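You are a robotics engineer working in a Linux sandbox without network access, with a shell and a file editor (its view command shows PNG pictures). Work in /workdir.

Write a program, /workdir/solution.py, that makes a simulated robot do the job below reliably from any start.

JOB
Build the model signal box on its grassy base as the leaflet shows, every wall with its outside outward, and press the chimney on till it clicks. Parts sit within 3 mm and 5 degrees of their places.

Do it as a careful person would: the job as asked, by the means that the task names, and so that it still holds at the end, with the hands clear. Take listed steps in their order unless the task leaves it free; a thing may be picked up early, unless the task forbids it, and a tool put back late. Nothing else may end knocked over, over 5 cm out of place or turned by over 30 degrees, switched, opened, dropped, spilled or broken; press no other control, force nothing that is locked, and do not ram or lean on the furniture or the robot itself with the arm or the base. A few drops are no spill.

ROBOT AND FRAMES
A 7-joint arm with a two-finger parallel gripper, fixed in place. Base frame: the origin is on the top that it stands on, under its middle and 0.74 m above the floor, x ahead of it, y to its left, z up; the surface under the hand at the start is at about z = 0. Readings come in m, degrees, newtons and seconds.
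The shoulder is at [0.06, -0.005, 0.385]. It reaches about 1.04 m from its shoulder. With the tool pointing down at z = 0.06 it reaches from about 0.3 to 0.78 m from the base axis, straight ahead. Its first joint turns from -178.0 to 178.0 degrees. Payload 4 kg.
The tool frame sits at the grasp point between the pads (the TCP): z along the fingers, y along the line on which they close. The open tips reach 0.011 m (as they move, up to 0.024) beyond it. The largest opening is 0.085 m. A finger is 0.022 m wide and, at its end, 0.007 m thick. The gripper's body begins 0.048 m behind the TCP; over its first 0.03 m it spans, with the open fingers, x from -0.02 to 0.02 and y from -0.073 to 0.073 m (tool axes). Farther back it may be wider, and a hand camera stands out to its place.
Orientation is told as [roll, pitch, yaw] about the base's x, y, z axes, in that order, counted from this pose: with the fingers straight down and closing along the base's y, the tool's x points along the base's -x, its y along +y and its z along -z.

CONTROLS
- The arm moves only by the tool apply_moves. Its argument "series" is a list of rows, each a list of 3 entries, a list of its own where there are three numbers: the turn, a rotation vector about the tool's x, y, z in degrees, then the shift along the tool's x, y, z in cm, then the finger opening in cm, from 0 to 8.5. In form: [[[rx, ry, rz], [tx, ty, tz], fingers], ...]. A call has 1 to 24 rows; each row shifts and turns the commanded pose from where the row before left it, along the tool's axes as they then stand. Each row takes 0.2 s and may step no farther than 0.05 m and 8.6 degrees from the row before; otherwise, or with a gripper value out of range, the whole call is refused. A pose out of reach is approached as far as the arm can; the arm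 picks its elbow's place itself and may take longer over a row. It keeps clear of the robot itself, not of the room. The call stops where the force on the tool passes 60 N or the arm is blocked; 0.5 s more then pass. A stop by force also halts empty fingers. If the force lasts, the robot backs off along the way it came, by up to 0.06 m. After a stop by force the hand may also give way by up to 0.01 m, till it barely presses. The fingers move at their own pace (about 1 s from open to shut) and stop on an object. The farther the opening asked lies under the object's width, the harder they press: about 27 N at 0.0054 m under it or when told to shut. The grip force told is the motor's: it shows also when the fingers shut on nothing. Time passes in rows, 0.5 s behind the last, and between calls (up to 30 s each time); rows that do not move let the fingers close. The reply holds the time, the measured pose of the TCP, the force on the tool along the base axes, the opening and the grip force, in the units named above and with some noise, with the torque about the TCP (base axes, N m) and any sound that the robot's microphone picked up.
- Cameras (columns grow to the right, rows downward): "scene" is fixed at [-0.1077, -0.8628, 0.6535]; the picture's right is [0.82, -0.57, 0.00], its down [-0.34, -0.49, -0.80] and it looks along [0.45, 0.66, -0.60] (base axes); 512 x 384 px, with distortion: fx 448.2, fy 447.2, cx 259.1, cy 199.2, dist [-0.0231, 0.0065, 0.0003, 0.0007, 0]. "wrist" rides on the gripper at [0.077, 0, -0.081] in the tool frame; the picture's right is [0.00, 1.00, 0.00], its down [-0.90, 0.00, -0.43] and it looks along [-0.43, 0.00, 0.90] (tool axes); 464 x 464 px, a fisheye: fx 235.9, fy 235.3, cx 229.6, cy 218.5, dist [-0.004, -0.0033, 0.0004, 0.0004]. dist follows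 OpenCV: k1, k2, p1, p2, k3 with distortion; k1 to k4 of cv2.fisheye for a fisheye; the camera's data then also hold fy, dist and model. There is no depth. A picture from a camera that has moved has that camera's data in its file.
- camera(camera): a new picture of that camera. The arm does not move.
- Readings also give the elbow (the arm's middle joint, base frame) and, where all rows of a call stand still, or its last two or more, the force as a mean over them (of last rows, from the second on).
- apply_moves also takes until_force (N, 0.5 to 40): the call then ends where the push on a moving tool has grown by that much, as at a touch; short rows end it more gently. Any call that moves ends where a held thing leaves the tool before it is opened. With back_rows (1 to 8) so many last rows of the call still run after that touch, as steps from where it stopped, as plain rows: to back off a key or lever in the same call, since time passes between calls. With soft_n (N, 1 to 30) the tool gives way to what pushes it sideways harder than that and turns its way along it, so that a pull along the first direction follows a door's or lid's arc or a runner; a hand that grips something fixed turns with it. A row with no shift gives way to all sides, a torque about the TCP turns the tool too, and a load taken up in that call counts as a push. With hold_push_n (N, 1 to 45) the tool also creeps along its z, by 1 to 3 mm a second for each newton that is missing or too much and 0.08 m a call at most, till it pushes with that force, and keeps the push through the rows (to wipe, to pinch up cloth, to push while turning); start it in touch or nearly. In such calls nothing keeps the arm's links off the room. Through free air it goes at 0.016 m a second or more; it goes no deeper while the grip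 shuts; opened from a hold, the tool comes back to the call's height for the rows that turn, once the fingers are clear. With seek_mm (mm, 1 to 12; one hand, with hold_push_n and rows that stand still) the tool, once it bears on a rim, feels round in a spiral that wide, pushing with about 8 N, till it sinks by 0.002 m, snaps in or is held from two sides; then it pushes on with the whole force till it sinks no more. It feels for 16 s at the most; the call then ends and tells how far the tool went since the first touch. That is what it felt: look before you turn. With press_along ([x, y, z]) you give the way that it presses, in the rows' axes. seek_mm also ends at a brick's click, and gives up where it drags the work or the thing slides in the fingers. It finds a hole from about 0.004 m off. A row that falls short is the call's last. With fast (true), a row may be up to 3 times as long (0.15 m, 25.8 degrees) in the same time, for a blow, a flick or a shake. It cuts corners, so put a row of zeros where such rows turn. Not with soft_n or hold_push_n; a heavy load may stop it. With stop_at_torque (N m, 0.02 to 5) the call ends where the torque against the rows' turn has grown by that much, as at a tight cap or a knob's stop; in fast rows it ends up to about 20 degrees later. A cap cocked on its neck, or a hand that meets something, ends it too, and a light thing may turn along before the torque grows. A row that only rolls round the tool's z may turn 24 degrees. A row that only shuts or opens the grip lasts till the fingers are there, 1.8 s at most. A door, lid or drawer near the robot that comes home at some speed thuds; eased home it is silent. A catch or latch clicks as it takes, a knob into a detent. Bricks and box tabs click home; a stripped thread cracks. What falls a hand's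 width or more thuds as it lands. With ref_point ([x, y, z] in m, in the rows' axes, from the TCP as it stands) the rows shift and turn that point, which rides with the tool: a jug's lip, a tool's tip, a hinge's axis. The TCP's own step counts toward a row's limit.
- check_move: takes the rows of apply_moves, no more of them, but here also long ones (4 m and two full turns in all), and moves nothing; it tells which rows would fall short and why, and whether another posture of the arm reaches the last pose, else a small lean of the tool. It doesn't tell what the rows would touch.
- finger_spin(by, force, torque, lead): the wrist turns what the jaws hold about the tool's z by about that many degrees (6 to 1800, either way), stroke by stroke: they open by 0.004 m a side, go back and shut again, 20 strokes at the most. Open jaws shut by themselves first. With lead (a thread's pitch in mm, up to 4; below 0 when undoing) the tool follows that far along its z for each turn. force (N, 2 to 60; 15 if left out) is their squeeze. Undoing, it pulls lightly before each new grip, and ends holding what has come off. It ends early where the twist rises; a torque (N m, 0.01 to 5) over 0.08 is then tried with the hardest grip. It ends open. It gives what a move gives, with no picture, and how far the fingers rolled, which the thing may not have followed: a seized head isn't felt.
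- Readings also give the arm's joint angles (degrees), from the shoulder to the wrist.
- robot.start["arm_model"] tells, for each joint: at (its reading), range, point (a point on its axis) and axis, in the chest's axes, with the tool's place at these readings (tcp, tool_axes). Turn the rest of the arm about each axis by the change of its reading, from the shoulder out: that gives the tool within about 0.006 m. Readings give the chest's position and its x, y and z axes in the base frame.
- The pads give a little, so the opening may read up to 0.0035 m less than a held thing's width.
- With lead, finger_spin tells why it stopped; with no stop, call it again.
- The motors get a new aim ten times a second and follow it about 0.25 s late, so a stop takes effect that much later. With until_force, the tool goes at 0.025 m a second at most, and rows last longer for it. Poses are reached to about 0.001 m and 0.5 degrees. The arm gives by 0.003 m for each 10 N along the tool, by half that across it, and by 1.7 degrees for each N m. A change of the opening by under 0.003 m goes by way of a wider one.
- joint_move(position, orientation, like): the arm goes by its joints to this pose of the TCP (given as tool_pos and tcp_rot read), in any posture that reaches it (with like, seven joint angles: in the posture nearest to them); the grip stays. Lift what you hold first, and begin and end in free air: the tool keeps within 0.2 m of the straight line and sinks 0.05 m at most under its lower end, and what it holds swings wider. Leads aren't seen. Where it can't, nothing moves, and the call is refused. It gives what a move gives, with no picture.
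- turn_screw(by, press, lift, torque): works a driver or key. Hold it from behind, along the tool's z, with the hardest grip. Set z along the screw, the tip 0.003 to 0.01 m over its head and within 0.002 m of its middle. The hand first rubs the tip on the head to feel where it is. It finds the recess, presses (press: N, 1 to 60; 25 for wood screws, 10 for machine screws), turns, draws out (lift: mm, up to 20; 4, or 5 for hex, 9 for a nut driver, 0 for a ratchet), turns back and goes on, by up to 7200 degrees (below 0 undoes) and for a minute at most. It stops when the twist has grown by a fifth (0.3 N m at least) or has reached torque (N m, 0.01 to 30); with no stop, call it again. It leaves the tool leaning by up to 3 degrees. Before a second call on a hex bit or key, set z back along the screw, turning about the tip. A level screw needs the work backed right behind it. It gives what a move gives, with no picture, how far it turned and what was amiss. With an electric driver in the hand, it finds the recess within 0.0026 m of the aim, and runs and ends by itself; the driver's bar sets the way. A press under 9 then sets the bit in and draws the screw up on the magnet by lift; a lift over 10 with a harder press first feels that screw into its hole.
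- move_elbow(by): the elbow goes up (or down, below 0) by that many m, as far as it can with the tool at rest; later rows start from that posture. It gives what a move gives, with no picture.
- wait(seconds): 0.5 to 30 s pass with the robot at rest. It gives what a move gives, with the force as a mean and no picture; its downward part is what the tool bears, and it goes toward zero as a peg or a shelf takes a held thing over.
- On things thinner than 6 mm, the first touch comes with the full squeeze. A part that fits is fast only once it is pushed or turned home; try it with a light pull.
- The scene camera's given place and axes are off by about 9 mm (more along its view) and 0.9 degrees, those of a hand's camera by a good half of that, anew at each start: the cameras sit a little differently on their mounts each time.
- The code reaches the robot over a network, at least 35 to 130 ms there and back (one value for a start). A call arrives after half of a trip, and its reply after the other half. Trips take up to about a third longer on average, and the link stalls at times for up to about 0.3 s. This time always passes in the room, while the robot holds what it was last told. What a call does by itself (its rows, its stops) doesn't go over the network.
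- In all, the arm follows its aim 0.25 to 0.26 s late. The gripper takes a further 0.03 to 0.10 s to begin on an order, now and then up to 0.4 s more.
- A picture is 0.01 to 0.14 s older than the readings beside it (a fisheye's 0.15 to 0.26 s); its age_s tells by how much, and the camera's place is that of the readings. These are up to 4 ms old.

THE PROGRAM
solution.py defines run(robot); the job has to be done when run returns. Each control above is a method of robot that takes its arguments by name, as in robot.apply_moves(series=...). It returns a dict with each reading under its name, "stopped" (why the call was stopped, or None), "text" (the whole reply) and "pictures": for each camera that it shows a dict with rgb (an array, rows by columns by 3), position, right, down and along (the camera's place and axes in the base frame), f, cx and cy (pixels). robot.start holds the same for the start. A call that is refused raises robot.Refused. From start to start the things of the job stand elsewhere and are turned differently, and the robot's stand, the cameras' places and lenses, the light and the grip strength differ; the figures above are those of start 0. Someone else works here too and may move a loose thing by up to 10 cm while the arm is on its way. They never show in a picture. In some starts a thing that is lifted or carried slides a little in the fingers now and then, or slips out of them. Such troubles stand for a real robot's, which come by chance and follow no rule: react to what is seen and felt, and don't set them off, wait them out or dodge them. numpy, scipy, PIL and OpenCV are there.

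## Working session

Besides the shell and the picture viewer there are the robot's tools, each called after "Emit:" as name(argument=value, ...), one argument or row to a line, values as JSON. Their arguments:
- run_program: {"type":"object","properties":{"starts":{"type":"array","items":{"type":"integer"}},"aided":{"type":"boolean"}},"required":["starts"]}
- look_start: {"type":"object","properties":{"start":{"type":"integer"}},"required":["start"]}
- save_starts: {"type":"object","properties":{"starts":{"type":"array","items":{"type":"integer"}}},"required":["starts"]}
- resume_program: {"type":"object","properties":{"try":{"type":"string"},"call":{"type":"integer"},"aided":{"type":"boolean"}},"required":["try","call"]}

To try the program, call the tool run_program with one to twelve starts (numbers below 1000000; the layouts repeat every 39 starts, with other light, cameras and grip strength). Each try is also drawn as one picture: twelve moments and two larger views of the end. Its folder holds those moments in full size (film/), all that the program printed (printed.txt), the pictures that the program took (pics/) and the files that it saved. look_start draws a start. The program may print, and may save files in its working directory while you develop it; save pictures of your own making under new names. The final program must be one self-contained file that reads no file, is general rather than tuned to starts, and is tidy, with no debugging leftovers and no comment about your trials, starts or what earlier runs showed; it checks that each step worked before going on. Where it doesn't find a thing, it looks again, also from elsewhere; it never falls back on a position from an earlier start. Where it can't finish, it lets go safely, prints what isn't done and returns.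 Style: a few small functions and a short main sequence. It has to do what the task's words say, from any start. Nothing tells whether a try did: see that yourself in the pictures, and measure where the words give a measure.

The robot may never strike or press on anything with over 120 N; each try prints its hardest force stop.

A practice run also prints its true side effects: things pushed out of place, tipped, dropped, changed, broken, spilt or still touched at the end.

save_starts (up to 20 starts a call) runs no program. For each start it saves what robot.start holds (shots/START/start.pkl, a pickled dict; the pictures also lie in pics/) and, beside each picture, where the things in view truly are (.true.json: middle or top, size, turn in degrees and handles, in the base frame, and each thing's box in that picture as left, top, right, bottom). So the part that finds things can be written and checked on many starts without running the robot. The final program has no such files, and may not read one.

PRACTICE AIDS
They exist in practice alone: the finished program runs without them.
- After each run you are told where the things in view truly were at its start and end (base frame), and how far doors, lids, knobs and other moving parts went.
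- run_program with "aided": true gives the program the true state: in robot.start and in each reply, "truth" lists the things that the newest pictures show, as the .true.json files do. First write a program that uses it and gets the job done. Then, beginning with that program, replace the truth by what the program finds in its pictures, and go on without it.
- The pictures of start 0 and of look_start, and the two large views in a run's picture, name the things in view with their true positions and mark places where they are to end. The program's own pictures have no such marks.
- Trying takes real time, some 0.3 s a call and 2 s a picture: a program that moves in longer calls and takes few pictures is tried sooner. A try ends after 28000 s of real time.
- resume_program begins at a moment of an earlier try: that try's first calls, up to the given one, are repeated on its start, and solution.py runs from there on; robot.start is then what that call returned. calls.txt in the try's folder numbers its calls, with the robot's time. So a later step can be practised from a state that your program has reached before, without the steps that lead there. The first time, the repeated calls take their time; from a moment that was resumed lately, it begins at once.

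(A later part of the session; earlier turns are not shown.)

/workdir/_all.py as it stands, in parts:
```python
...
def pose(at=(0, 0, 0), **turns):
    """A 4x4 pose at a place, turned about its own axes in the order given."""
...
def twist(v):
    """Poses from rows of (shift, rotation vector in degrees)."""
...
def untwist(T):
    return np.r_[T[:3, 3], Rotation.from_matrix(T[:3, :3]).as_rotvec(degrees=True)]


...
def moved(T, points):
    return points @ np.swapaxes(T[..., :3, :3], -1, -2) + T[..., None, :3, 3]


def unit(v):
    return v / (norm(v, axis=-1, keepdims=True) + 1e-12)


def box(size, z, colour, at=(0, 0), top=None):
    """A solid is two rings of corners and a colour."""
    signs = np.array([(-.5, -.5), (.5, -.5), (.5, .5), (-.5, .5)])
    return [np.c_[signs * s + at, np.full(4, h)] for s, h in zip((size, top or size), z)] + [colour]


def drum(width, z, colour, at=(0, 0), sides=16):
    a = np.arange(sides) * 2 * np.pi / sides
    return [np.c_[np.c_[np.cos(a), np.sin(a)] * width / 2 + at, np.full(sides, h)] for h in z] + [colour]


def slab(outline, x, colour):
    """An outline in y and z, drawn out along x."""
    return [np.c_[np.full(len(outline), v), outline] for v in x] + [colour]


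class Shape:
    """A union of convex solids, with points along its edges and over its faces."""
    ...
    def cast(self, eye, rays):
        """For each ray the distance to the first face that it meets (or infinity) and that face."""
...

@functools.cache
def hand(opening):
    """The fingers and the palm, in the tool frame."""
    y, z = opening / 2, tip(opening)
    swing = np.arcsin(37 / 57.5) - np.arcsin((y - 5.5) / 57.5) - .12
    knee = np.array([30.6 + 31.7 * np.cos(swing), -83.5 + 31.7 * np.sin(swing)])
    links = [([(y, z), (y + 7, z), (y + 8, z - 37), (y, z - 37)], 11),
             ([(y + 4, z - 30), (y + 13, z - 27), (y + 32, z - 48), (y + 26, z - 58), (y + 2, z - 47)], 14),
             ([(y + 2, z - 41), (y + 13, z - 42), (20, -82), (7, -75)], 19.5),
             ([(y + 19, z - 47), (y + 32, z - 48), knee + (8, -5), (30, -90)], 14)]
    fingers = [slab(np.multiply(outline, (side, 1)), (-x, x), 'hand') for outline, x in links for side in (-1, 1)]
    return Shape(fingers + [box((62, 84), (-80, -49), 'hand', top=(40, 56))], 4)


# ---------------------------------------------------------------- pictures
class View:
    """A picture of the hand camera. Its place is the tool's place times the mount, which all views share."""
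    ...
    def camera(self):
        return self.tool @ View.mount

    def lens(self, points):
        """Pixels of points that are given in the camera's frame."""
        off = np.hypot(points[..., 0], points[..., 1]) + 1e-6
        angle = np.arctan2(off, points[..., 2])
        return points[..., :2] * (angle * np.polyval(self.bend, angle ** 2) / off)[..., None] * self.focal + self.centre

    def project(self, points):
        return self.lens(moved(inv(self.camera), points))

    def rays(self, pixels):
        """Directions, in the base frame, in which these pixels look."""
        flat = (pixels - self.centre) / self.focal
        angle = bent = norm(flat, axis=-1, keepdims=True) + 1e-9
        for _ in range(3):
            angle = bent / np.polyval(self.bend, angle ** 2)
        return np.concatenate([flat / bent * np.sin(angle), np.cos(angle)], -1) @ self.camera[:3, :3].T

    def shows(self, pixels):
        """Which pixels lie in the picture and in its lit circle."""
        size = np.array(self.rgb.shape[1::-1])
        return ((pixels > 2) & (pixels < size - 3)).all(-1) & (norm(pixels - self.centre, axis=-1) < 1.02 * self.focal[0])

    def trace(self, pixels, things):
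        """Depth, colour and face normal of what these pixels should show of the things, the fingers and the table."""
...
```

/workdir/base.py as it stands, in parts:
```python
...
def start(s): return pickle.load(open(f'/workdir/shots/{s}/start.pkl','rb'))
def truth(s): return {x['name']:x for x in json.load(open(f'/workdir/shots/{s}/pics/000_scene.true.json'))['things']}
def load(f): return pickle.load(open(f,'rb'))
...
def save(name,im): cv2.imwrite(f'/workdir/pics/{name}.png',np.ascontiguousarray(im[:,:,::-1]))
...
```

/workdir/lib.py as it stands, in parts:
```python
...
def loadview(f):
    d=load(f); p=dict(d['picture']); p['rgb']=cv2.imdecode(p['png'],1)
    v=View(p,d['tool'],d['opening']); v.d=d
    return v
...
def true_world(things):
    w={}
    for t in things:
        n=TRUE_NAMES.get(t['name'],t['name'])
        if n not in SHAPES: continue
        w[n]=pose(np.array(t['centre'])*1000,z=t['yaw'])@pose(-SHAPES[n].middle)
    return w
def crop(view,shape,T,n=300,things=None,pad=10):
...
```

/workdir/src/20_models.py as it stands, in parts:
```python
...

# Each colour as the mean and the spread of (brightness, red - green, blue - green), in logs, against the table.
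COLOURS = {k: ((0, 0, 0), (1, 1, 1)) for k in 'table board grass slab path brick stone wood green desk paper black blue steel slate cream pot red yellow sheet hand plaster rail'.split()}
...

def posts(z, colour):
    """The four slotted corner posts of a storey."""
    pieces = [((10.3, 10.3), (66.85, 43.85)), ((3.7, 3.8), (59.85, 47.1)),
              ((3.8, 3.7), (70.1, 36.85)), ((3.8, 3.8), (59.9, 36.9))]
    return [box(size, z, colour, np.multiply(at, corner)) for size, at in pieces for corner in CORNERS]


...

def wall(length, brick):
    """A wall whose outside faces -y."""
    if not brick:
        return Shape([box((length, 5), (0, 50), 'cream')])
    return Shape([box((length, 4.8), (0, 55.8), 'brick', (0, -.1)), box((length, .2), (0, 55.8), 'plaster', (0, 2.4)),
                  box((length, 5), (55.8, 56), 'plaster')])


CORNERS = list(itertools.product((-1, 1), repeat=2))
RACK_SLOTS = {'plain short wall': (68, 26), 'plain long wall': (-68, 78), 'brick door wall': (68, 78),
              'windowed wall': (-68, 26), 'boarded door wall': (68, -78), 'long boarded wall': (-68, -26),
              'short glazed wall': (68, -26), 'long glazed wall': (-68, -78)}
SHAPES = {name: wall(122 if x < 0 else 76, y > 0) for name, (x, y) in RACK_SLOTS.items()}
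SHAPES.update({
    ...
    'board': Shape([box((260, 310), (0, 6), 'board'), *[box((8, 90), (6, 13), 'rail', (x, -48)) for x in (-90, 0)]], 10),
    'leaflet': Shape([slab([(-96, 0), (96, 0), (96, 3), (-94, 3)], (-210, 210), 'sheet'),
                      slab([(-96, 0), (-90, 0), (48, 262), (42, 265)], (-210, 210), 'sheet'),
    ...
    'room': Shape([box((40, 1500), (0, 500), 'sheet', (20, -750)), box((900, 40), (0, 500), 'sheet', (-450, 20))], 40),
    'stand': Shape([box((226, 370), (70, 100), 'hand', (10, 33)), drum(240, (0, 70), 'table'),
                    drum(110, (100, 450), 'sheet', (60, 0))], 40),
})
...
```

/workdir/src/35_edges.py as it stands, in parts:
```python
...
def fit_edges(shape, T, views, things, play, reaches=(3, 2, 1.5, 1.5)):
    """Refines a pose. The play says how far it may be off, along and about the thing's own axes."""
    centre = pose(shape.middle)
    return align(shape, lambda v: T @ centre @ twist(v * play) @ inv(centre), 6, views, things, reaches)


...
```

```bash
cd /workdir && python - <<'EOF'
s=open('src/20_models.py').read()
a=s.index("# Each colour"); b=s.index("def posts")
s=s[:a]+'''# A tone is (brightness, red - green, blue - green), in logs and against the table top. Each colour has its mean tone,
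# the way in which that changes with the light, and its further spread in brightness and in hue.
COLOURS = {
    'table': (.05, 0, 0, .16, 0, .01, .10, .012),
    'board': (0, .13, -.19, .22, -.01, .03, .12, .022),
    'rail': (-.6, .26, -.36, .43, -.03, .08, .15, .025),
    'grass': (-.59, -.16, -.55, .2, 0, .03, .15, .035),
    'stone': (-.16, .03, .025, .2, -.01, .01, .12, .015),
    'plaster': (-.18, .12, -.12, .2, -.02, .02, .12, .022),
    'brick': (-.92, .56, -.26, .25, -.11, .06, .28, .06),
    'wood': (-.55, .31, -.34, .23, -.04, .10, .18, .025),
    'green': (-1.15, -.27, -.37, .26, -.04, .04, .2, .07),
    'desk': (-1.4, .37, -.33, .36, -.07, .10, .22, .035),
    'black': (-1.3, .06, -.05, .28, -.02, .05, .16, .025),
    'blue': (-.92, -.03, .17, .28, -.03, .06, .18, .03),
    'steel': (-.36, .02, .05, .25, -.03, .06, .2, .025),
    'slate': (-.63, 0, .06, .18, 0, .01, .12, .016),
    'cream': (-.25, .11, -.20, .12, -.03, .06, .24, .025),
    'pot': (-.65, .45, -.3, .16, -.13, .12, .26, .03),
    'red': (-.8, .5, -.08, .3, -.23, .04, .26, .06),
    'yellow': (-.6, .17, -.5, .13, -.05, .20, .3, .03),
    'paper': (.16, .05, -.03, .24, 0, .02, .12, .02),
    'hand': (-1.23, .06, -.06, .48, -.01, .03, .15, .04),
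}
COLOUR_NAMES = list(COLOURS)
PAPER, HAND = COLOUR_NAMES.index('paper'), COLOUR_NAMES.index('hand')


'''+s[b:]
s=s.replace("'slab'","'stone'").replace("'path'","'plaster'").replace("'sheet'","'paper'")
a=s.index("    'leaflet'"); b=s.index("    'stand'")
s=s[:a]+'''    'leaflet': Shape([slab([(-96, 0), (96, 0), (96, 3), (-94, 3)], (-210, 210), 'paper'),
                      slab([(-96, 0), (-90, 0), (48, 262), (42, 265)], (-210, 210), 'paper'),
                      slab([(-90, 0), (90, 0), (42, 250)], (-120, 120), 'paper')], 15),
    'room': Shape([box((1500, 40), (0, 500), 'paper', (40, 140)), box((40, 900), (0, 500), 'paper', (-730, -330))], 40),
'''+s[b:]
s=s.replace("drum(240, (0, 70), 'table')","drum(240, (0, 70), 'hand')").replace("(60, 0))], 40)","(60, 0))], 40)").replace("drum(110, (100, 450), 'paper'","drum(110, (100, 450), 'hand'")
open('src/20_models.py','w').write(s)
EOF
cat > src/32_colour.py <<'EOF'


TONES = np.array([[1 / 3, 1, 0], [1 / 3, -1, -1], [1 / 3, 0, 1]])


def likelihood(tones, colour):
    *numbers, light, hue = COLOURS[COLOUR_NAMES[colour]]
    root = np.linalg.cholesky(np.outer(numbers[3:], numbers[3:]) + np.diag([light, hue, hue]) ** 2)
    off = (tones - numbers[:3]) @ inv(root).T
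    return np.logaddexp(-3.5 * np.log1p((off ** 2).sum(-1) / 4) - np.log(np.diag(root)).sum(), -1)


def lattice(low, high, step):
    return np.stack(np.meshgrid(*(np.arange(a, b, step) for a, b in zip(low, high))), -1).astype(np.float32)


class Evidence:
    """How much better the pixels of a view fit a shape's colours than they fit the things that are known."""

    def __init__(self, view, shape, things, around=None):
        self.view, self.shape = view, shape
        size = np.array(view.rgb.shape[1::-1])
        self.low, high = np.zeros(2), size
        if around is not None:
            pixels = view.project(around)
            self.low, high = np.clip(pixels.min(0), 0, size - 8).round(), np.clip(pixels.max(0), 8, size)
        self.step = max(1, np.sqrt(np.prod(high - self.low)) / 230)
        self.pixels = lattice(self.low, high, self.step)
        flat, grid = self.pixels.reshape(-1, 2), self.pixels.shape[:2]
        self.rays = view.rays(flat)
        self.depth, colour, _ = view.trace(flat, things)
        rgb = cv2.remap(cv2.GaussianBlur(view.rgb.astype(np.float32), (0, 0), .4 * self.step), self.pixels, None, cv2.INTER_LINEAR)
        tones = np.log(rgb.reshape(-1, 3) / self.white(things) + .05) @ TONES
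        known = np.full(len(flat), -1.)
        for k in np.unique(colour):
            near = cv2.dilate(np.uint8(colour == k).reshape(grid), np.ones((3, 3))).ravel() > 0
            known[near] = np.maximum(known[near], likelihood(tones[near], k))
        busy = cv2.dilate(np.uint8((colour == PAPER) | (colour == HAND)).reshape(grid), np.ones((5, 5))).ravel() > 0
        self.gain = np.zeros((len(COLOURS), len(flat)), np.float32)
        for k in np.unique(shape.colours):
            self.gain[k] = np.clip(likelihood(tones, k) - known, -3, np.where(busy, 0, 3)) * view.shows(flat)

    def white(self, things):
        """The table top's colour in this picture."""
        pixels = lattice((0, 0), self.view.rgb.shape[1::-1], 8).reshape(-1, 2)
        depth, colour, _ = self.view.trace(pixels, things)
        x, y = pixels[(colour == 0) & (depth < 900) & self.view.shows(pixels)].astype(int).T
        rgb = self.view.rgb[y, x] + 1.
        hue = (np.log(rgb) @ TONES)[:, 1:]
        alike = norm(hue[:, None] - hue[::5], axis=2) < .025
        return np.median(rgb[alike[:, alike.sum(0).argmax()]], 0)

    def rough(self, poses, count):
        """The gain of many poses at once, from some points on the shape's faces."""
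        every = len(self.shape.points) // count + 1
        face, area = self.shape.face[::every], self.shape.area[::every] * every
        seen = (inv(self.view.camera) @ poses).astype(np.float32)
        points = moved(seen, self.shape.points[::every].astype(np.float32))
        far = norm(points, axis=2)
        height = inv(seen)[:, :, 3] @ self.shape.planes[face].T
        x, y = np.moveaxis(((self.view.lens(points) - self.low) / self.step + .5).astype(int), 2, 0)
        rows, columns = self.pixels.shape[:2]
        inside = (x >= 0) & (x < columns) & (y >= 0) & (y < rows)
        at = (y * columns + x) * inside
        weight = area * np.maximum(height, 0) / far ** 3 * (inside & (far < self.depth[at] + 8))
        return (self.gain[self.shape.colours[face], at] * weight).sum(1) * self.view.focal.prod()

    def exact(self, T):
        """The gain of one pose and the number of pixels that show it."""
        pixels = self.view.project(moved(T, self.shape.corners))
        flat = self.pixels.reshape(-1, 2)
        at = np.flatnonzero(((flat > pixels.min(0) - 8) & (flat < pixels.max(0) + 8)).all(1) & self.view.shows(flat))
        depth, face = self.shape.cast(moved(inv(T), self.view.camera[None, :3, 3])[0], self.rays[at] @ T[:3, :3])
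        hit = depth < self.depth[at] + 3
        return np.array([self.gain[self.shape.colours[face[hit]], at[hit]].sum(), hit.sum()]) * self.step ** 2

    def spots(self, count):
        """Places on the table or on known things where much of the shape's colour lies."""
        points = self.view.camera[:3, 3] + self.rays * self.depth[:, None]
        width = self.shape.radius * self.view.focal[0] / self.view.camera[2, 3] / self.step / 2.5
        gain = self.gain.max(0) * (norm(points, axis=1) < 1000) * (points[:, 0] > -80)
        gain = cv2.GaussianBlur(gain.reshape(self.pixels.shape[:2]) ** 2, (0, 0), width)
        peaks = np.flatnonzero((gain == cv2.dilate(gain, np.ones((7, 7)))) & (gain > .3))
        return points[peaks[np.argsort(-gain.flat[peaks])[:count]]]


def climb(evidence, poses, play, rounds):
    """Improves poses by trial and error, each by itself, within a play along and about the base's axes.
    Each round is (how many of the best to keep, trials for each, share of the play). Gives them best first."""
    random, middle = np.random.default_rng(len(poses)), evidence[0].shape.middle
    for keep, trials, share in rounds:
        poses = poses[:keep, None]
        steps = random.normal(size=(len(poses), trials, 6)) * play * share * (np.arange(trials) > 0)[:, None]
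        nudges = twist(steps.reshape(-1, 6)).reshape(-1, trials, 4, 4)
        centres = moved(poses, middle[None])
        nudges[..., :3, 3] += (centres - centres @ np.swapaxes(nudges[..., :3, :3], -1, -2))[:, :, 0]
        tried = nudges @ poses
        gain = sum(e.rough(tried.reshape(-1, 4, 4), 100 / share ** .8) for e in evidence).reshape(-1, trials)
        poses = tried[np.arange(len(tried)), gain.argmax(1)][np.argsort(-gain.max(1))]
    return poses


def rests(name):
    """The ways in which a thing may lie, with its middle over the origin."""
    shape = SHAPES[name]
    for x, y in [(0, 0)] + [(90, 0), (-90, 0), (0, 90), (0, -90), (180, 0)] * (shape.radius < 75):
        T = pose(x=x, y=y) @ pose(-shape.middle)
        if steady(shape, T):
            yield pose((0, 0, -moved(T, shape.corners)[:, 2].min())) @ T


def steady(shape, T):
    corners = moved(T, shape.corners)
    foot = corners[corners[:, 2] < corners[:, 2].min() + 1.2]
    return np.ptp(foot[:, :2], axis=0).min() > .3 * np.ptp(corners[:, 2])


def search(name, views, things):
    """Rough poses of a thing anywhere in these views, the likeliest first, and the evidence."""
    shape = SHAPES[name]
    evidence = [Evidence(view, shape, things) for view in views]
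    poses = np.array([pose(spot, z=yaw) @ rest for e in evidence for spot in e.spots(4)
                      for rest in rests(name) for yaw in range(0, 360, 30)])
    if len(poses):
        play = np.array([1, 1, 0, 0, 0, 0]) * (8 + shape.radius / 4) + (0, 0, 0, 0, 0, 15)
        poses = climb(evidence, poses, play, [(999, 5, 1), (300, 8, 1), (120, 12, .6), (60, 16, .4), (40, 16, .25), (24, 20, .15), (16, 20, .08)])
    return poses, evidence
EOF
cat > t.py <<'EOF'
from lib import *
M=load('mounts8.pkl'); WW=load('worlds8.pkl')
for s in (17,18,25,31):
    V=[loadview(f) for f in sorted(glob.glob(f'runs/008_start{s}/v*.pkl'))]
    View.mount=V[0].d['mount']; W={'stand':np.eye(4)}; TW=true_world(truth(s).values()); TW.update(WW[s])
    for n in ['base','leaflet','roof','floor','rack','board','staircase','locking frame','lever frame','stove','chimney']:
        t=time.time(); things=[(SHAPES[k],T) for k,T in W.items()]
        P,E=search(n,V[:5],things); g=np.array([sum(e.exact(T) for e in E) for T in P]); T=P[g[:,0].argmax()]; W[n]=T
        if n=='leaflet': W['room']=T
        if n=='base': View.mount=M[s][0]; W[n]=M[s][1]
        if n=='rack':
            for k,(x,y) in RACK_SLOTS.items(): W[k]=T@pose((x,y,6))
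        c=pose(SHAPES[n].middle)
        print(s,n,g[g[:,0].argmax()].round(),round(g[:,0].max()/g[g[:,0].argmax(),1],2),untwist(inv(TW[n]@c)@T@c).round(1),round(time.time()-t,1))
EOF
python t.py
```

```text
Traceback (most recent call last):
  File "/workdir/t.py", line 8, in <module>
    P,E=search(n,V[:5],things); g=np.array([sum(e.exact(T) for e in E) for T in P]); T=P[g[:,0].argmax()]; W[n]=T
        ~~~~~~^^^^^^^^^^^^^^^^
  File "/workdir/_all.py", line 418, in search
    for rest in rests(name) for yaw in range(0, 360, 30)])
                ~~~~~^^^^^^
  File "/workdir/_all.py", line 401, in rests
    for x, y in [(0, 0)] + [(90, 0), (-90, 0), (0, 90), (0, -90), (180, 0)] * (shape.radius < 75):
                           ~~~~~~~~~~~~~~~~~~~~~~~~~~~~~~~~~~~~~~~~~~~~~~~~~^~~~~~~~~~~~~~~~~~~~~
TypeError: can't multiply sequence by non-int of type 'numpy.bool'
```

```bash
cd /workdir && python - <<'EOF'
s=open('src/32_colour.py').read()
a=s.index("def rests"); b=s.index("def search")
s=s[:a]+'''@functools.cache
def rests(name):
    """The ways in which a thing may lie, with its middle over the origin; upright comes first."""
    shape, ways = SHAPES[name], []
    for x, y in (0, 0), (90, 0), (-90, 0), (0, 90), (0, -90), (180, 0):
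        T = pose(x=x, y=y) @ pose(-shape.middle)
        corners = moved(T, shape.corners)
        foot = corners[corners[:, 2] < corners[:, 2].min() + 1.2]
        if not ways or (shape.radius < 75 and np.ptp(foot[:, :2], axis=0).min() > .25 * np.ptp(corners[:, 2])):
            ways.append(pose((0, 0, -foot[:, 2].min())) @ T)
    return ways


'''+s[b:]
open('src/32_colour.py','w').write(s)
EOF
python t.py; python -c "
from lib import *
print({k:len(rests(k)) for k in SHAPES})"
```

```text
{'plain short wall': 3, 'plain long wall': 3, 'brick door wall': 3, 'windowed wall': 3, 'boarded door wall': 3, 'long boarded wall': 3, 'short glazed wall': 3, 'long glazed wall': 3, 'base': 1, 'floor': 1, 'roof': 1, 'staircase': 5, 'locking frame': 6, 'lever frame': 3, 'stove': 5, 'chimney': 5, 'rack': 1, 'board': 1, 'leaflet': 1, 'room': 1, 'stand': 1}Traceback (most recent call last):
  File "/workdir/t.py", line 8, in <module>
    P,E=search(n,V[:5],things); g=np.array([sum(e.exact(T) for e in E) for T in P]); T=P[g[:,0].argmax()]; W[n]=T
        ~~~~~~^^^^^^^^^^^^^^^^
  File "/workdir/_all.py", line 419, in search
    poses = climb(evidence, poses, play, [(999, 5, 1), (300, 8, 1), (120, 12, .6), (60, 16, .4), (40, 16, .25), (24, 20, .15), (16, 20, .08)])
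  File "/workdir/_all.py", line 393, in climb
    gain = sum(e.rough(tried.reshape(-1, 4, 4), 100 / share ** .8) for e in evidence).reshape(-1, trials)
           ~~~^^^^^^^^^^^^^^^^^^^^^^^^^^^^^^^^^^^^^^^^^^^^^^^^^^^^^^^^^^^^^^^^^^^^^^^
  File "/workdir/_all.py", line 393, in <genexpr>
    gain = sum(e.rough(tried.reshape(-1, 4, 4), 100 / share ** .8) for e in evidence).reshape(-1, trials)
               ~~~~~~~^^^^^^^^^^^^^^^^^^^^^^^^^^^^^^^^^^^^^^^^^^^^
  File "/workdir/_all.py", line 351, in rough
    face, area = self.shape.face[::every], self.shape.area[::every] * every
                 ~~~~~~~~~~~~~~~^^^^^^^^^
TypeError: slice indices must be integers or None or have an __index__ method
```

```bash
cd /workdir && sed -i 's|every = len(self.shape.points) // count + 1|every = int(len(self.shape.points) / count) + 1|' src/32_colour.py && python t.py
```

```text
17 base [88269. 38534.] 2.29 [-1.3  4.9  0.   0.   0.   0.3] 2.2
17 leaflet [76133. 75317.] 1.01 [-98.    4.8  -0.    0.    0.  -16.8] 1.4
17 roof [20383. 10142.] 2.01 [-0.9  1.7 -0.1  0.1  0.1  2.3] 1.4
17 floor [41547. 15893.] 2.61 [  0.5  -0.9 -12.2   1.9  -3.3   2.4] 1.7
17 rack [92079. 33878.] 2.72 [-1.5 -0.4  0.3 -0.   0.1 -0.9] 1.8
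17 board [121518.  68781.] 1.77 [-1.3  1.6  0.5 -0.1  0.  -0.7] 1.5
17 staircase [3101. 2259.] 1.37 [-0.3 -0.3 -0.  -0.   0.1  0.8] 1.7
17 locking frame [3487. 1738.] 2.01 [ 0.1 -0.3  0.3  0.   0.1 -0.4] 1.6
17 lever frame [2409. 1184.] 2.03 [ 3.7  3.2 -5.5  0.   0.   2. ] 1.6
17 stove [682. 435.] 1.57 [  31.9   77.9   -9.8 -103.8   38.2  103.8] 1.5
17 chimney [538. 265.] 2.03 [ 0.6  0.1 -0.2 -0.  -0.1 80.8] 1.6
18 base [73483. 38004.] 1.93 [ 0.3  2.2  0.   0.   0.  -0.7] 2.1
18 leaflet [59314. 45933.] 1.29 [-245.2   72.8    0.     0.     0.   -27.8] 1.3
18 roof [16101. 14827.] 1.09 [ 72.5 -10.6 -10.1   6.2   1.4 167.1] 1.4
18 floor [31066. 11632.] 2.67 [  0.1  -2.5 -11.9  -4.4   1.7   1.1] 1.7
18 rack [103291.  38240.] 2.7 [  -1.5    0.5    0.2    0.    -0.1 -179.6] 1.8
18 board [73321. 55224.] 1.33 [  1.6  -0.8  13.9  -0.1  -0.  179.5] 1.4
18 staircase [6418. 2316.] 2.77 [-1.  -2.3  0.  90.   0.9  0.9] 1.6
18 locking frame [1054.  570.] 1.85 [-0.2  1.7  0.2 -0.   0.  -3.6] 1.6
18 lever frame [1724.  676.] 2.55 [ 2.1  2.9 -0.4 -0.  -0.   3.4] 1.6
18 stove [842. 281.] 3.0 [340.1  16.7   9.3  74.8  59.9  59.9] 1.6
18 chimney [1003.  558.] 1.8 [-110.1 -190.4    9.4  -25.3  113.3 -113.3] 1.6
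25 base [79337. 38741.] 2.05 [-5.8  1.9  0.   0.   0.  -0.6] 2.2
25 leaflet [67442. 25547.] 2.64 [-803.2 -197.4    0.     0.     0.    84.2] 1.3
25 roof [31799. 11697.] 2.72 [   0.2    3.7   -5.9    0.2   -0.1 -179.4] 1.4
25 floor [29743. 11261.] 2.64 [ -0.1  -1.9 -13.1   0.    0.   -0.1] 1.6
25 rack [116509.  45367.] 2.57 [ -2.1   0.5   0.4   0.    0.1 179.8] 1.9
25 board [41872. 34557.] 1.21 [   0.8    0.3    0.6    0.     0.  -179.6] 1.4
25 staircase [1712.  790.] 2.17 [-0.7 -0.4 -0.3 -0.   0.  -1. ] 1.6
25 locking frame [1742. 1034.] 1.68 [  0.9   2.5  -3.9  -7.2 -13.1 175.7] 1.5
25 lever frame [1498.  928.] 1.61 [289.7 256.6 -12.7 -65.9  74.3 -74.3] 1.6
25 stove [480. 301.] 1.59 [-215.2  222.2   -9.8   88.5  -19.3  -19.4] 1.4
25 chimney [517. 187.] 2.76 [ 0.9  0.  -0.  65.6 74.7 74.7] 1.5
31 base [62098. 37777.] 1.64 [4.7 9.6 0.  0.  0.  0.5] 2.2
31 leaflet [176636.  86623.] 2.04 [ 0.4 10.5  0.   0.   0.   6.5] 1.4
31 roof [43818. 16483.] 2.66 [-2.2  1.5 -6.2 -0.1 -0.2 -0. ] 1.4
31 floor [39290. 14989.] 2.62 [ -0.5  -0.8 -13.2   0.   -0.    0.2] 1.7
31 rack [85370. 31578.] 2.7 [  -0.5    0.7    0.5    0.1   -0.1 -179.7] 1.7
31 board [71226. 50161.] 1.42 [ 1.3 -0.6  0.2  0.  -0.1  0.1] 1.4
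31 staircase [4611. 1986.] 2.32 [ 1.4  0.5 -0.3 -0.   0.   3.3] 1.6
31 locking frame [3529. 1416.] 2.49 [   1.2    1.     0.1   -0.5  127.1 -127.1] 1.6
31 lever frame [1586.  790.] 2.01 [ 1.5 -0.1 -4.8 -3.7 -6.1  4.4] 1.5
31 stove [638. 277.] 2.3 [-118.4 -248.4   -9.3   53.    90.1   90.1] 1.4
31 chimney [769. 399.] 1.93 [ -0.8   0.8  -0.2   0.   -0.  -80.7] 1.5
```

```bash
cd /workdir && cat > t2.py <<'EOF'
from lib import *
M=load('mounts8.pkl'); WW=load('worlds8.pkl'); ims=[]
for s in (17,18,25,31):
    V=[loadview(f) for f in sorted(glob.glob(f'runs/008_start{s}/v*.pkl'))]
    View.mount=M[s][0]; W=WW[s]; W['room']=W['leaflet']; things=[(SHAPES[k],T) for k,T in W.items()]; few=[(SHAPES['stand'],np.eye(4)),(SHAPES['base'],W['base'])]
    for v in V[:5]:
        e=Evidence(v,SHAPES['leaflet'],few); a,b=e.white(few),e.white(things); print(s,np.log(a)@TONES,np.log(b)@TONES)
        if s in(17,18): g=e.gain[PAPER].reshape(e.pixels.shape[:2]); ims.append(np.uint8(np.dstack([np.clip(-g,0,3),np.clip(g,0,3),0*g])*85))
save('a',grid(ims,5))
EOF
python t2.py
```

```text
17 [ 5.1   0.03 -0.13] [ 5.1   0.03 -0.13]
17 [ 5.02  0.03 -0.14] [ 5.02  0.04 -0.14]
17 [ 5.05  0.09 -0.18] [ 4.69  0.04 -0.15]
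17 [ 4.63  0.05 -0.16] [ 4.63  0.05 -0.16]
17 [ 4.64  0.05 -0.16] [ 4.64  0.05 -0.16]
18 [ 4.93  0.07 -0.14] [ 4.93  0.07 -0.14]
18 [ 4.93  0.08 -0.14] [ 4.93  0.08 -0.14]
18 [ 5.06  0.13 -0.16] [ 4.63  0.08 -0.17]
18 [ 4.64  0.09 -0.17] [ 4.61  0.1  -0.18]
18 [ 4.66  0.09 -0.18] [ 4.66  0.09 -0.18]
25 [ 5.01  0.01 -0.11] [ 5.01  0.01 -0.1 ]
25 [ 4.95  0.01 -0.12] [ 4.95  0.01 -0.12]
25 [ 5.07  0.06 -0.13] [ 4.7   0.02 -0.12]
25 [ 4.55  0.02 -0.14] [ 4.55  0.02 -0.14]
25 [ 4.67  0.02 -0.15] [ 4.67  0.02 -0.15]
31 [ 5.07  0.03 -0.11] [ 5.07  0.02 -0.11]
31 [ 5.18  0.03 -0.11] [ 5.18  0.03 -0.11]
31 [ 4.92  0.03 -0.14] [ 4.92  0.03 -0.14]
31 [ 4.62  0.05 -0.14] [ 4.62  0.04 -0.15]
31 [ 4.76  0.04 -0.15] [ 4.76  0.04 -0.15]
```

```bash
cd /workdir && cat > t2.py <<'EOF'
from lib import *
o=[]
for s in range(40):
    p=start(s)['pictures']['wrist']; rgb=p['rgb'][60:330:4,60:400:4].reshape(-1,3)+1.
    hue=(np.log(rgb)@TONES)[:,1:]; alike=norm(hue[:,None]-hue[::25],axis=2)<.025
    g=cv2.cvtColor(p['rgb'],cv2.COLOR_RGB2GRAY).astype(np.float32)
    o.append(np.r_[np.log(np.median(rgb[alike[:,alike.sum(0).argmax()]],0))@TONES,np.median(np.abs(g-cv2.GaussianBlur(g,(0,0),1.5))[100:300,100:360]),p['f'],p['cx'],p['cy']])
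o=np.array(o); print(o.min(0),o.max(0),o.mean(0),o.std(0)); print(o[:,1].round(2),o[:,2].round(2),o[:,3].round(2),sep='\n')
EOF
python t2.py
```

```text
[  4.64   0.01  -0.2    0.72 235.9  229.6  218.5 ] [  5.25   0.13  -0.09   3.28 235.9  229.6  218.5 ] [  4.95   0.06  -0.14   1.46 235.9  229.6  218.5 ] [0.16 0.03 0.02 0.62 0.   0.   0.  ]
[0.08 0.03 0.03 0.09 0.06 0.07 0.06 0.04 0.03 0.11 0.06 0.08 0.1  0.07 0.06 0.1  0.05 0.04 0.13 0.05 0.02 0.04 0.04 0.07 0.11 0.01 0.08 0.12 0.02 0.06 0.06 0.08 0.07 0.07 0.05 0.1  0.03 0.03 0.09
 0.13]
[-0.14 -0.14 -0.11 -0.13 -0.15 -0.18 -0.14 -0.13 -0.13 -0.13 -0.16 -0.14 -0.17 -0.17 -0.14 -0.16 -0.17 -0.14 -0.18 -0.14 -0.12 -0.09 -0.14 -0.16 -0.14 -0.11 -0.13 -0.2  -0.12 -0.15 -0.15 -0.15 -0.14
 -0.17 -0.11 -0.13 -0.16 -0.11 -0.14 -0.17]
[2.47 0.83 0.8  3.28 1.44 0.98 1.21 1.12 0.91 1.86 1.52 2.64 1.25 1.57 1.2  1.64 0.72 1.04 1.58 0.88 1.16 0.86 1.25 1.14 0.87 1.21 1.43 1.59 1.75 0.76 1.11 2.13 1.63 1.09 2.61 1.78 0.92 1.15 2.99
 2.14]
```

```bash
cd /workdir && python - <<'EOF'
s=open('src/32_colour.py').read()
a=s.index("    def white"); b=s.index("    def rough")
s=s[:a]+'''    def white(self, things):
        """The table top's colour in this picture: the commonest greyish hue where bare table should be."""
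        view = self.view
        pixels = lattice((0, 0), view.rgb.shape[1::-1], 8).reshape(-1, 2)
        depth, colour, _ = view.trace(pixels, things)
        bare = (colour == 0) & view.shows(pixels)
        points = (view.camera[:3, 3] + view.rays(pixels) * depth[:, None])[bare]
        rgb = cv2.blur(view.rgb, (3, 3))[tuple(pixels[bare].astype(int).T[::-1])] + 1.
        hue = (np.log(rgb) @ TONES)[:, 1:]
        alike = norm(hue[:, None] - hue[::5], axis=2) < .025
        votes = np.where(norm(points, axis=1) < 550, 1, .1) * (norm(hue - (.06, -.14), axis=1) < .12) @ alike
        return np.median(rgb[alike[:, votes.argmax()]], 0)

'''+s[b:]
s=s.replace('''def search(name, views, things):''','''def search(name, views, things, spots=None):''')
s=s.replace('''    poses = np.array([pose(spot, z=yaw) @ rest for e in evidence for spot in e.spots(4)
                      for rest in rests(name) for yaw in range(0, 360, 30)])''','''    spots = spots or [spot for e in evidence for spot in e.spots(4)]
    turns = np.array([pose(z=yaw) @ rest for rest in rests(name) for yaw in range(0, 360, 30)])
    poses = np.array([pose(spot) @ turns for spot in spots]).reshape(-1, 4, 4)''')
open('src/32_colour.py','w').write(s)
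s=open('src/20_models.py').read()
a=s.index("    'rack'"); b=s.index("    'stand'")
s=s[:a]+'''    'rack': Shape(RACK, 8),
    'full rack': Shape(RACK + [(low + (x, y, 6), high + (x, y, 6), colour) for x, y in RACK_SLOTS.values()
                               for low, high, colour in wall(x < 0, y > 0)], 8),
    'board': Shape([box((260, 310), (0, 6), 'board'), *[box((8, 90), (6, 13), 'rail', (x, -48)) for x in (-90, 0)]], 10),
    'leaflet and room': Shape([slab([(-96, 0), (96, 0), (96, 3), (-94, 3)], (-210, 210), 'paper'),
                               slab([(-96, 0), (-90, 0), (48, 262), (42, 265)], (-210, 210), 'paper'),
                               box((1500, 40), (0, 400), 'paper', (40, 140)),
                               box((40, 600), (0, 400), 'paper', (-730, -180))], 25),
'''+s[b:]
a=s.index("def wall("); b=s.index("CORNERS = ")
s=s[:a]+'''def wall(long, brick):
    """A wall whose outside faces -y."""
    length = 122 if long else 76
    if not brick:
        return [box((length, 5), (0, 50), 'cream')]
    return [box((length, 4.8), (0, 55.8), 'brick', (0, -.1)), box((length, .2), (0, 55.8), 'plaster', (0, 2.4)),
            box((length, 5), (55.8, 56), 'plaster')]


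'''+s[b:]
s=s.replace("SHAPES = {name: wall(122 if x < 0 else 76, y > 0) for","""RACK = [box((270, 210), (0, 6), 'board', (-12, 0))] + [box((98 if x < 0 else 60, 3), (6, 15), 'rail', (x, y + s * 4.7))
                                                       for x, y in RACK_SLOTS.values() for s in (-1, 1)]
SHAPES = {name: Shape(wall(x < 0, y > 0)) for""")
open('src/20_models.py','w').write(s)
EOF
cat >> src/35_edges.py <<'EOF'


def surroundings(shape, T, margin):
    return moved(T, shape.middle[None]) + (shape.radius + margin) * unit(np.array(list(itertools.product((-1, 0, 1), repeat=3))))


def settle(name, T, views, things, play=6):
    """The pose that fits these views best among those near T and its look-alikes, with its gain for each pixel
    and the share of its edges that were found."""
    shape = SHAPES[name]
    evidence = [Evidence(view, shape, things, surroundings(shape, T, 3 * play)) for view in views]
    middle = moved(T, shape.middle[None])[0]
    ground = pose((*middle[:2], max(moved(T, shape.corners)[:, 2].min(), 0)))
    along = T[:3, np.argmax(np.ptp(shape.corners, axis=0) * (np.abs(T[2, :3]) < .7))]
    yaw = np.degrees(np.arctan2(along[1], along[0]))
    poses = np.array([T] + [ground @ pose(z=yaw + turn) @ rest for rest in rests(name) for turn in range(0, 360, 90)])
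    tilt = min(6, 200 / shape.radius)
    rounds = [(25, 30, 1), (25, 30, .7), (12, 30, .7), (12, 30, .5), (8, 30, .5), (8, 30, .3), (6, 30, .3), (6, 30, .2), (5, 30, .1)]
    results = []
    for T in climb(evidence, poses, np.array([play, play, 5, tilt, tilt, 2 * tilt]), rounds):
        T, share = fit_edges(shape, T, views, things, np.array([2, 2, 2, 3, 3, 3]))
        gain, area = sum(e.exact(T) for e in evidence)
        results.append((gain * (1 + share / 2), T, gain / (area + 20), share))
    return max(results, key=lambda result: result[0])[1:]
EOF
cat > t.py <<'EOF'
from lib import *
M=load('mounts8.pkl'); WW=load('worlds8.pkl'); ims=[]
for s in map(int,sys.argv[1:]):
    V=[loadview(f) for f in sorted(glob.glob(f'runs/008_start{s}/v*.pkl'))]
    View.mount=V[0].d['mount']; W={'stand':np.eye(4)}; TW=true_world(truth(s).values()); TW.update(WW[s]); TW['full rack']=TW['rack']; TW['leaflet and room']=TW['leaflet']
    order=['floor','roof','staircase','locking frame','lever frame','stove','chimney']
    if s==17: order.remove('lever frame')
    for n in ['base','leaflet and room','full rack','board','floor','roof','staircase','locking frame','lever frame','chimney','stove']:
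        t=time.time(); things=[(SHAPES[k],T) for k,T in W.items()]; S=SHAPES[n]; c=pose(S.middle); err=lambda T:untwist(inv(TW[n]@c)@T@c).round(1)
        P,E=search(n,V[:5],things,[(400,y,0) for y in range(-300,400,100)] if 'room' in n else None); g=np.array([sum(e.exact(T) for e in E) for T in P]); T=P[g[:,0].argmax()]
        print(s,n,round(g[:,0].max()/g[g[:,0].argmax(),1],2),err(T),round(time.time()-t,1),end=' | ')
        if n=='base': View.mount=M[s][0]; T=M[s][1]
        elif S.radius>150: T,q=fit_edges(S,T,V[:5],things,np.array([5,5,0,0,0,2]),(8,5,3,2)); print(round(q,2),err(T),end='')
        else: T,g,q=settle(n,T,V[:5],things); print(round(g,2),round(q,2),err(T),end=' | ')
        W[n]=T
        if n in order:
            vs=V[10+2*order.index(n):12+2*order.index(n)]; T,g,q=settle(n,T,vs,things); print(round(g,2),round(q,2),err(T),end=''); ims+=[crop(vs[0],S,T,190)]
        print('',round(time.time()-t,1))
save('a'+sys.argv[1],grid(ims,7))
EOF
python t.py 17 18 > o1 & python t.py 25 31 > o2; wait; cat o1 o2
```

```text
17 base 2.39 [-2.1  5.7 -0.   0.   0.   0.1] 2.3 |  2.3
17 leaflet and room 2.25 [16.2  3.3  0.   0.   0.  -0.4] 2.2 | 0.58 [-0.4  0.8  0.   0.   0.  -0.1] 2.4
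17 full rack 2.28 [601.7  22.9  -0.5   0.    0.1  87. ] 2.5 | 0.16 [602.8  23.6  -0.5   0.    0.1  87. ] 2.6
17 board 1.55 [-622.1  -70.7    1.1   -0.     0.1   92.8] 1.5 | 0.22 [-623.4  -72.5    1.1   -0.     0.1   93.4] 1.6
17 floor 2.34 [ 0.9  0.3 -6.1  2.  -3.2 -0.5] 1.9 | 2.48 0.75 [ 0.2 -0.5 -0.3 -0.2  0.1  0.3] | 0.81 0.2 [-1.2 -3.7 -2.4 -4.7  0.2  2.3] 6.0
17 roof 2.78 [-0.8 -0.3 -0.1  0.1  0.1 -1. ] 1.6 | 2.76 0.8 [-0.6  0.1 -1.3 -1.2 -0.2  0. ] | 2.95 0.73 [-0.  0.  0. -0. -0. -0.] 3.4
17 staircase 1.84 [-0.4 -0.3 -0.  -0.   0.1 -2.1] 1.7 | 2.03 0.68 [ 0.3 -0.3 -1.3 -1.  -0.1  0.7] | 2.6 0.66 [ 0.3  0.  -0.2  0.1 -0.9 -0.1] 4.1
17 locking frame 1.9 [   0.8    1.6   -5.7   -0.1    0.  -179.6] 1.6 | 1.99 0.77 [ 0.2 -0.5  0.7  1.2 -2.9 -0.9] | 2.37 0.58 [-0.   0.  -0.1 -0.5 -0.2  0.2] 3.5
17 lever frame 2.16 [ 2.5  2.4 -5.5  0.   0.   6.1] 1.6 | 2.2 0.69 [ 1.   0.2 -0.5 -4.3 -6.6 -0.2] |  2.6
17 chimney 1.3 [ -42.8 -356.8   -9.9  112.5   26.7 -112.4] 1.6 | 1.25 0.18 [ -46.3 -359.9   -7.5  123.1   49.  -111.4] | 0.0 0.0 [ -46.3 -359.9   -7.5  123.1   49.  -111.4] 2.7
17 stove 1.76 [-411.4 -128.3   -4.    89.6   10.5   10.5] 1.6 | 1.84 0.14 [-412.8 -116.4   -2.9  -69.7  -33.5   71.7] | 0.09 0.0 [-421.2 -103.8    2.1   60.6   91.8   97.2] 2.5
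18 base 2.19 [-2.8  2.3  0.   0.   0.  -1.4] 2.0 |  2.0
18 leaflet and room 2.04 [-1.6  2.6  0.   0.   0.  -0.8] 2.2 | 0.54 [-1.3  0.2  0.   0.   0.  -0.1] 2.3
18 full rack 2.81 [-3.3  1.6  0.2 -0.  -0.  -0. ] 2.4 | 0.69 [ 0.   0.2  0.2 -0.  -0.  -0. ] 2.6
18 board 2.04 [  -0.7   -1.6    0.7    0.1    0.  -179.6] 1.4 | 0.65 [ -0.    0.1   0.7  -0.1  -0.  180. ] 1.4
18 floor 2.4 [-1.5  1.5 -6.1 -4.5  1.6 -2. ] 1.8 | 2.56 0.63 [ 0.3 -0.3 -0.6 -0.3  0.2  0.1] | 2.47 0.62 [-0.   0.   0.1 -0.   0.  -0. ] 4.6
18 roof 2.6 [  -0.8    1.1   -4.8   -6.7   -0.7 -179.5] 1.5 | 2.73 0.67 [-0.   0.5 -0.7 -0.8  0.3  0. ] | 2.89 0.55 [  0.2   0.5  -0.6  -0.3   1.1 179.8] 3.1
18 staircase 2.79 [-1.7 -2.8  0.  90.  -0.2 -0.2] 1.5 | 2.73 0.63 [-0.2 -1.1  3.6 85.7  1.3  0.3] | 2.71 0.52 [-0.1 -0.7  1.3 92.6  0.8 -1.4] 3.0
18 locking frame 2.19 [-0.8  0.3  0.2 -0.   0.  -1.1] 1.5 | 2.16 0.77 [-0.1 -0.4 -3.8  0.2 -3.1  0.3] | 2.11 0.55 [ -0.    0.2  -0.1  -0.5  -2.6 180. ] 2.6
18 lever frame 2.6 [ 1.5  2.6 -0.4 -0.  -0.   1. ] 1.5 | 2.45 0.54 [-1.1  0.  -0.4  1.  -3.9  0.9] | 2.58 0.59 [ 0.1 -0.1 -1.3  0.1  1.3 -0. ] 2.6
18 chimney 2.27 [  0.7  -0.3  -0.3  -0.   -0.  -83.9] 1.5 | 2.14 0.64 [  0.8   0.   -1.6  -0.9   0.6 -83.9] | 2.31 0.45 [ -0.   -0.    0.    0.2  -1.1 179.6] 2.3
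18 stove 2.09 [409.8  83.1  19.5  67.4  72.1  72.1] 1.4 | 2.06 0.4 [408.2  82.2  16.2  -3.6 -87.8   0.5] | 0.25 0.0 [399.2  69.7   7.5  14.6 123.4 113.5] 2.2
25 base 2.23 [-5.9  1.3  0.   0.   0.  -0.3] 2.3 |  2.3
25 leaflet and room 2.35 [1.1 0.9 0.  0.  0.  2.8] 2.1 | 0.49 [-10.5   0.8   0.    0.    0.    0.2] 2.3
25 full rack 2.84 [-0.7 -0.3  0.4 -0.   0.  -0. ] 2.4 | 0.72 [-0.2 -0.   0.4 -0.   0.  -0. ] 2.6
25 board 1.2 [-2.1 -7.8  0.6  0.  -0.   2.2] 1.3 | 0.56 [-0.3  0.6  0.6  0.  -0.  -0. ] 1.3
25 floor 2.36 [-0.4  0.8 -7.1  0.   0.   0.1] 1.7 | 2.46 0.69 [ 0.4  0.4 -0.7 -0.4 -0.   0. ] | 2.47 0.67 [ 0.  0. -0. -0. -0. -0.] 4.2
25 roof 2.86 [ -0.4   1.    0.1  -0.2   0.  179.6] 1.4 | 2.88 0.74 [ 0.3  0.5 -0.8  0.7  0.4  0.2] | 2.92 0.7 [-0.   0.   0.1  0.   0.1  0. ] 3.1
25 staircase 2.4 [-0.9  0.5 -0.3 -0.   0.  -1.9] 1.5 | 2.29 0.71 [-0.4 -1.   1.9 -0.1  0.3 -0.3] | 1.87 0.67 [-0.   0.   0.   0.1  0.   0.1] 2.7
25 locking frame 1.68 [  0.2   1.3  -4.1  -6.7 -13.1 172.7] 1.5 | 1.67 0.82 [ 0.   0.1 -0.3  1.  -1.9 -1.8] | 2.05 0.58 [ 0.   0.  -0.1 -0.3 -0.  -0. ] 2.6
25 lever frame 1.64 [-0.9  0.5 -0.1  0.   0.  -3.1] 1.5 | 1.34 0.68 [  1.8   1.1   2.4  12.4  11.  177.4] | 2.44 0.56 [-0.2 -0.   0.4  0.5  1.3 -0.1] 2.7
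25 chimney 2.86 [   0.8   -0.1   -0.  -125.1   -4.7 -125.1] 1.5 | 2.37 0.49 [  0.2  -0.1  -2.2 -68.1  61.5 -76.4] | 2.57 0.6 [ 0.1  0.1 -0.7 69.8 67.7 69.7] 2.3
25 stove 1.47 [-264.8 -203.1   -1.4  -85.1   34.7  -34.7] 1.4 | 1.51 0.24 [-262.6 -205.4   -9.9  -87.1   40.8  -40.8] | 0.0 0.0 [-262.6 -205.4   -9.9  -87.1   40.8  -40.8] 2.0
31 base 1.79 [ 5.7  9.8  0.   0.   0.  -1.4] 2.1 |  2.1
31 leaflet and room 2.21 [-2.9 -5.1  0.   0.   0.  -3.3] 2.1 | 0.57 [-1.6  0.2  0.   0.   0.  -0.4] 2.2
31 full rack 1.71 [597.4 -30.4   1.   -0.1  -0.    3.2] 2.4 | 0.2 [594.2 -30.6   1.   -0.1  -0.    2.4] 2.6
31 board 1.55 [-616.4  -34.9   -0.9   -0.1   -0.1   88.9] 1.4 | 0.24 [-616.2  -38.7   -0.9   -0.1   -0.1   89.3] 1.6
31 floor 2.14 [-0.7 -0.5 -7.2  0.  -0.   0.5] 1.9 | 2.38 0.68 [ 0.1  0.6 -0.3 -0.1 -0.1  0.2] | 2.18 0.59 [ 0.  -0.   0.3  0.5  0.3 -0. ] 5.9
31 roof 2.72 [-1.5  1.3 -6.2 -0.1 -0.2  0.4] 1.6 | 2.72 0.72 [-0.2  0.1 -0.3  0.5  0.1  0.1] | 2.81 0.74 [ -0.    0.    0.2   0.2  -0.1 180. ] 4.1
31 staircase 1.47 [278.2 -36.3 -26.4 -65.5  75.  -75. ] 1.6 | 1.43 0.12 [264.1 -36.8 -15.5 -79.1  78.8 -72.6] | 0.0 0.0 [264.1 -36.8 -15.5 -79.1  78.8 -72.6] 2.9
31 locking frame 2.53 [   1.4    0.8    0.1   -0.4 -127.1  127.1] 1.6 | 2.5 0.79 [   1.2    0.6   -0.8   -0.8 -127.   127.2] | 2.45 0.65 [ 0.3  0.3  0.4 92.6 -0.6 -0.2] 3.2
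31 lever frame 1.71 [-31.  676.6 -50.2  62.5 -89.3 -77.7] 1.5 | 1.48 0.1 [-18.6 669.4 -44.8  62.   23.6  63.3] | 0.0 0.0 [-18.6 669.4 -44.8  62.   23.6  63.3] 2.9
31 chimney 2.34 [-56.1   3.1  -9.7 -78.5  62.9  78.5] 1.5 | 1.86 0.44 [ -59.2   -0.4    3.4 -100.7    2.6    2.7] | 2.07 0.14 [-58.7 -13.4  31.9  44.2   3.2 165.4] 2.6
31 stove 2.63 [  37.6 -118.    -9.3  -46.   -97.    97. ] 1.4 | 2.4 0.44 [  37.4 -120.3    2.1  -31.1   90.1   20.8] | 2.29 0.28 [  41.9 -112.4    3.2   21.3  -70.9   36.4] 2.2
```

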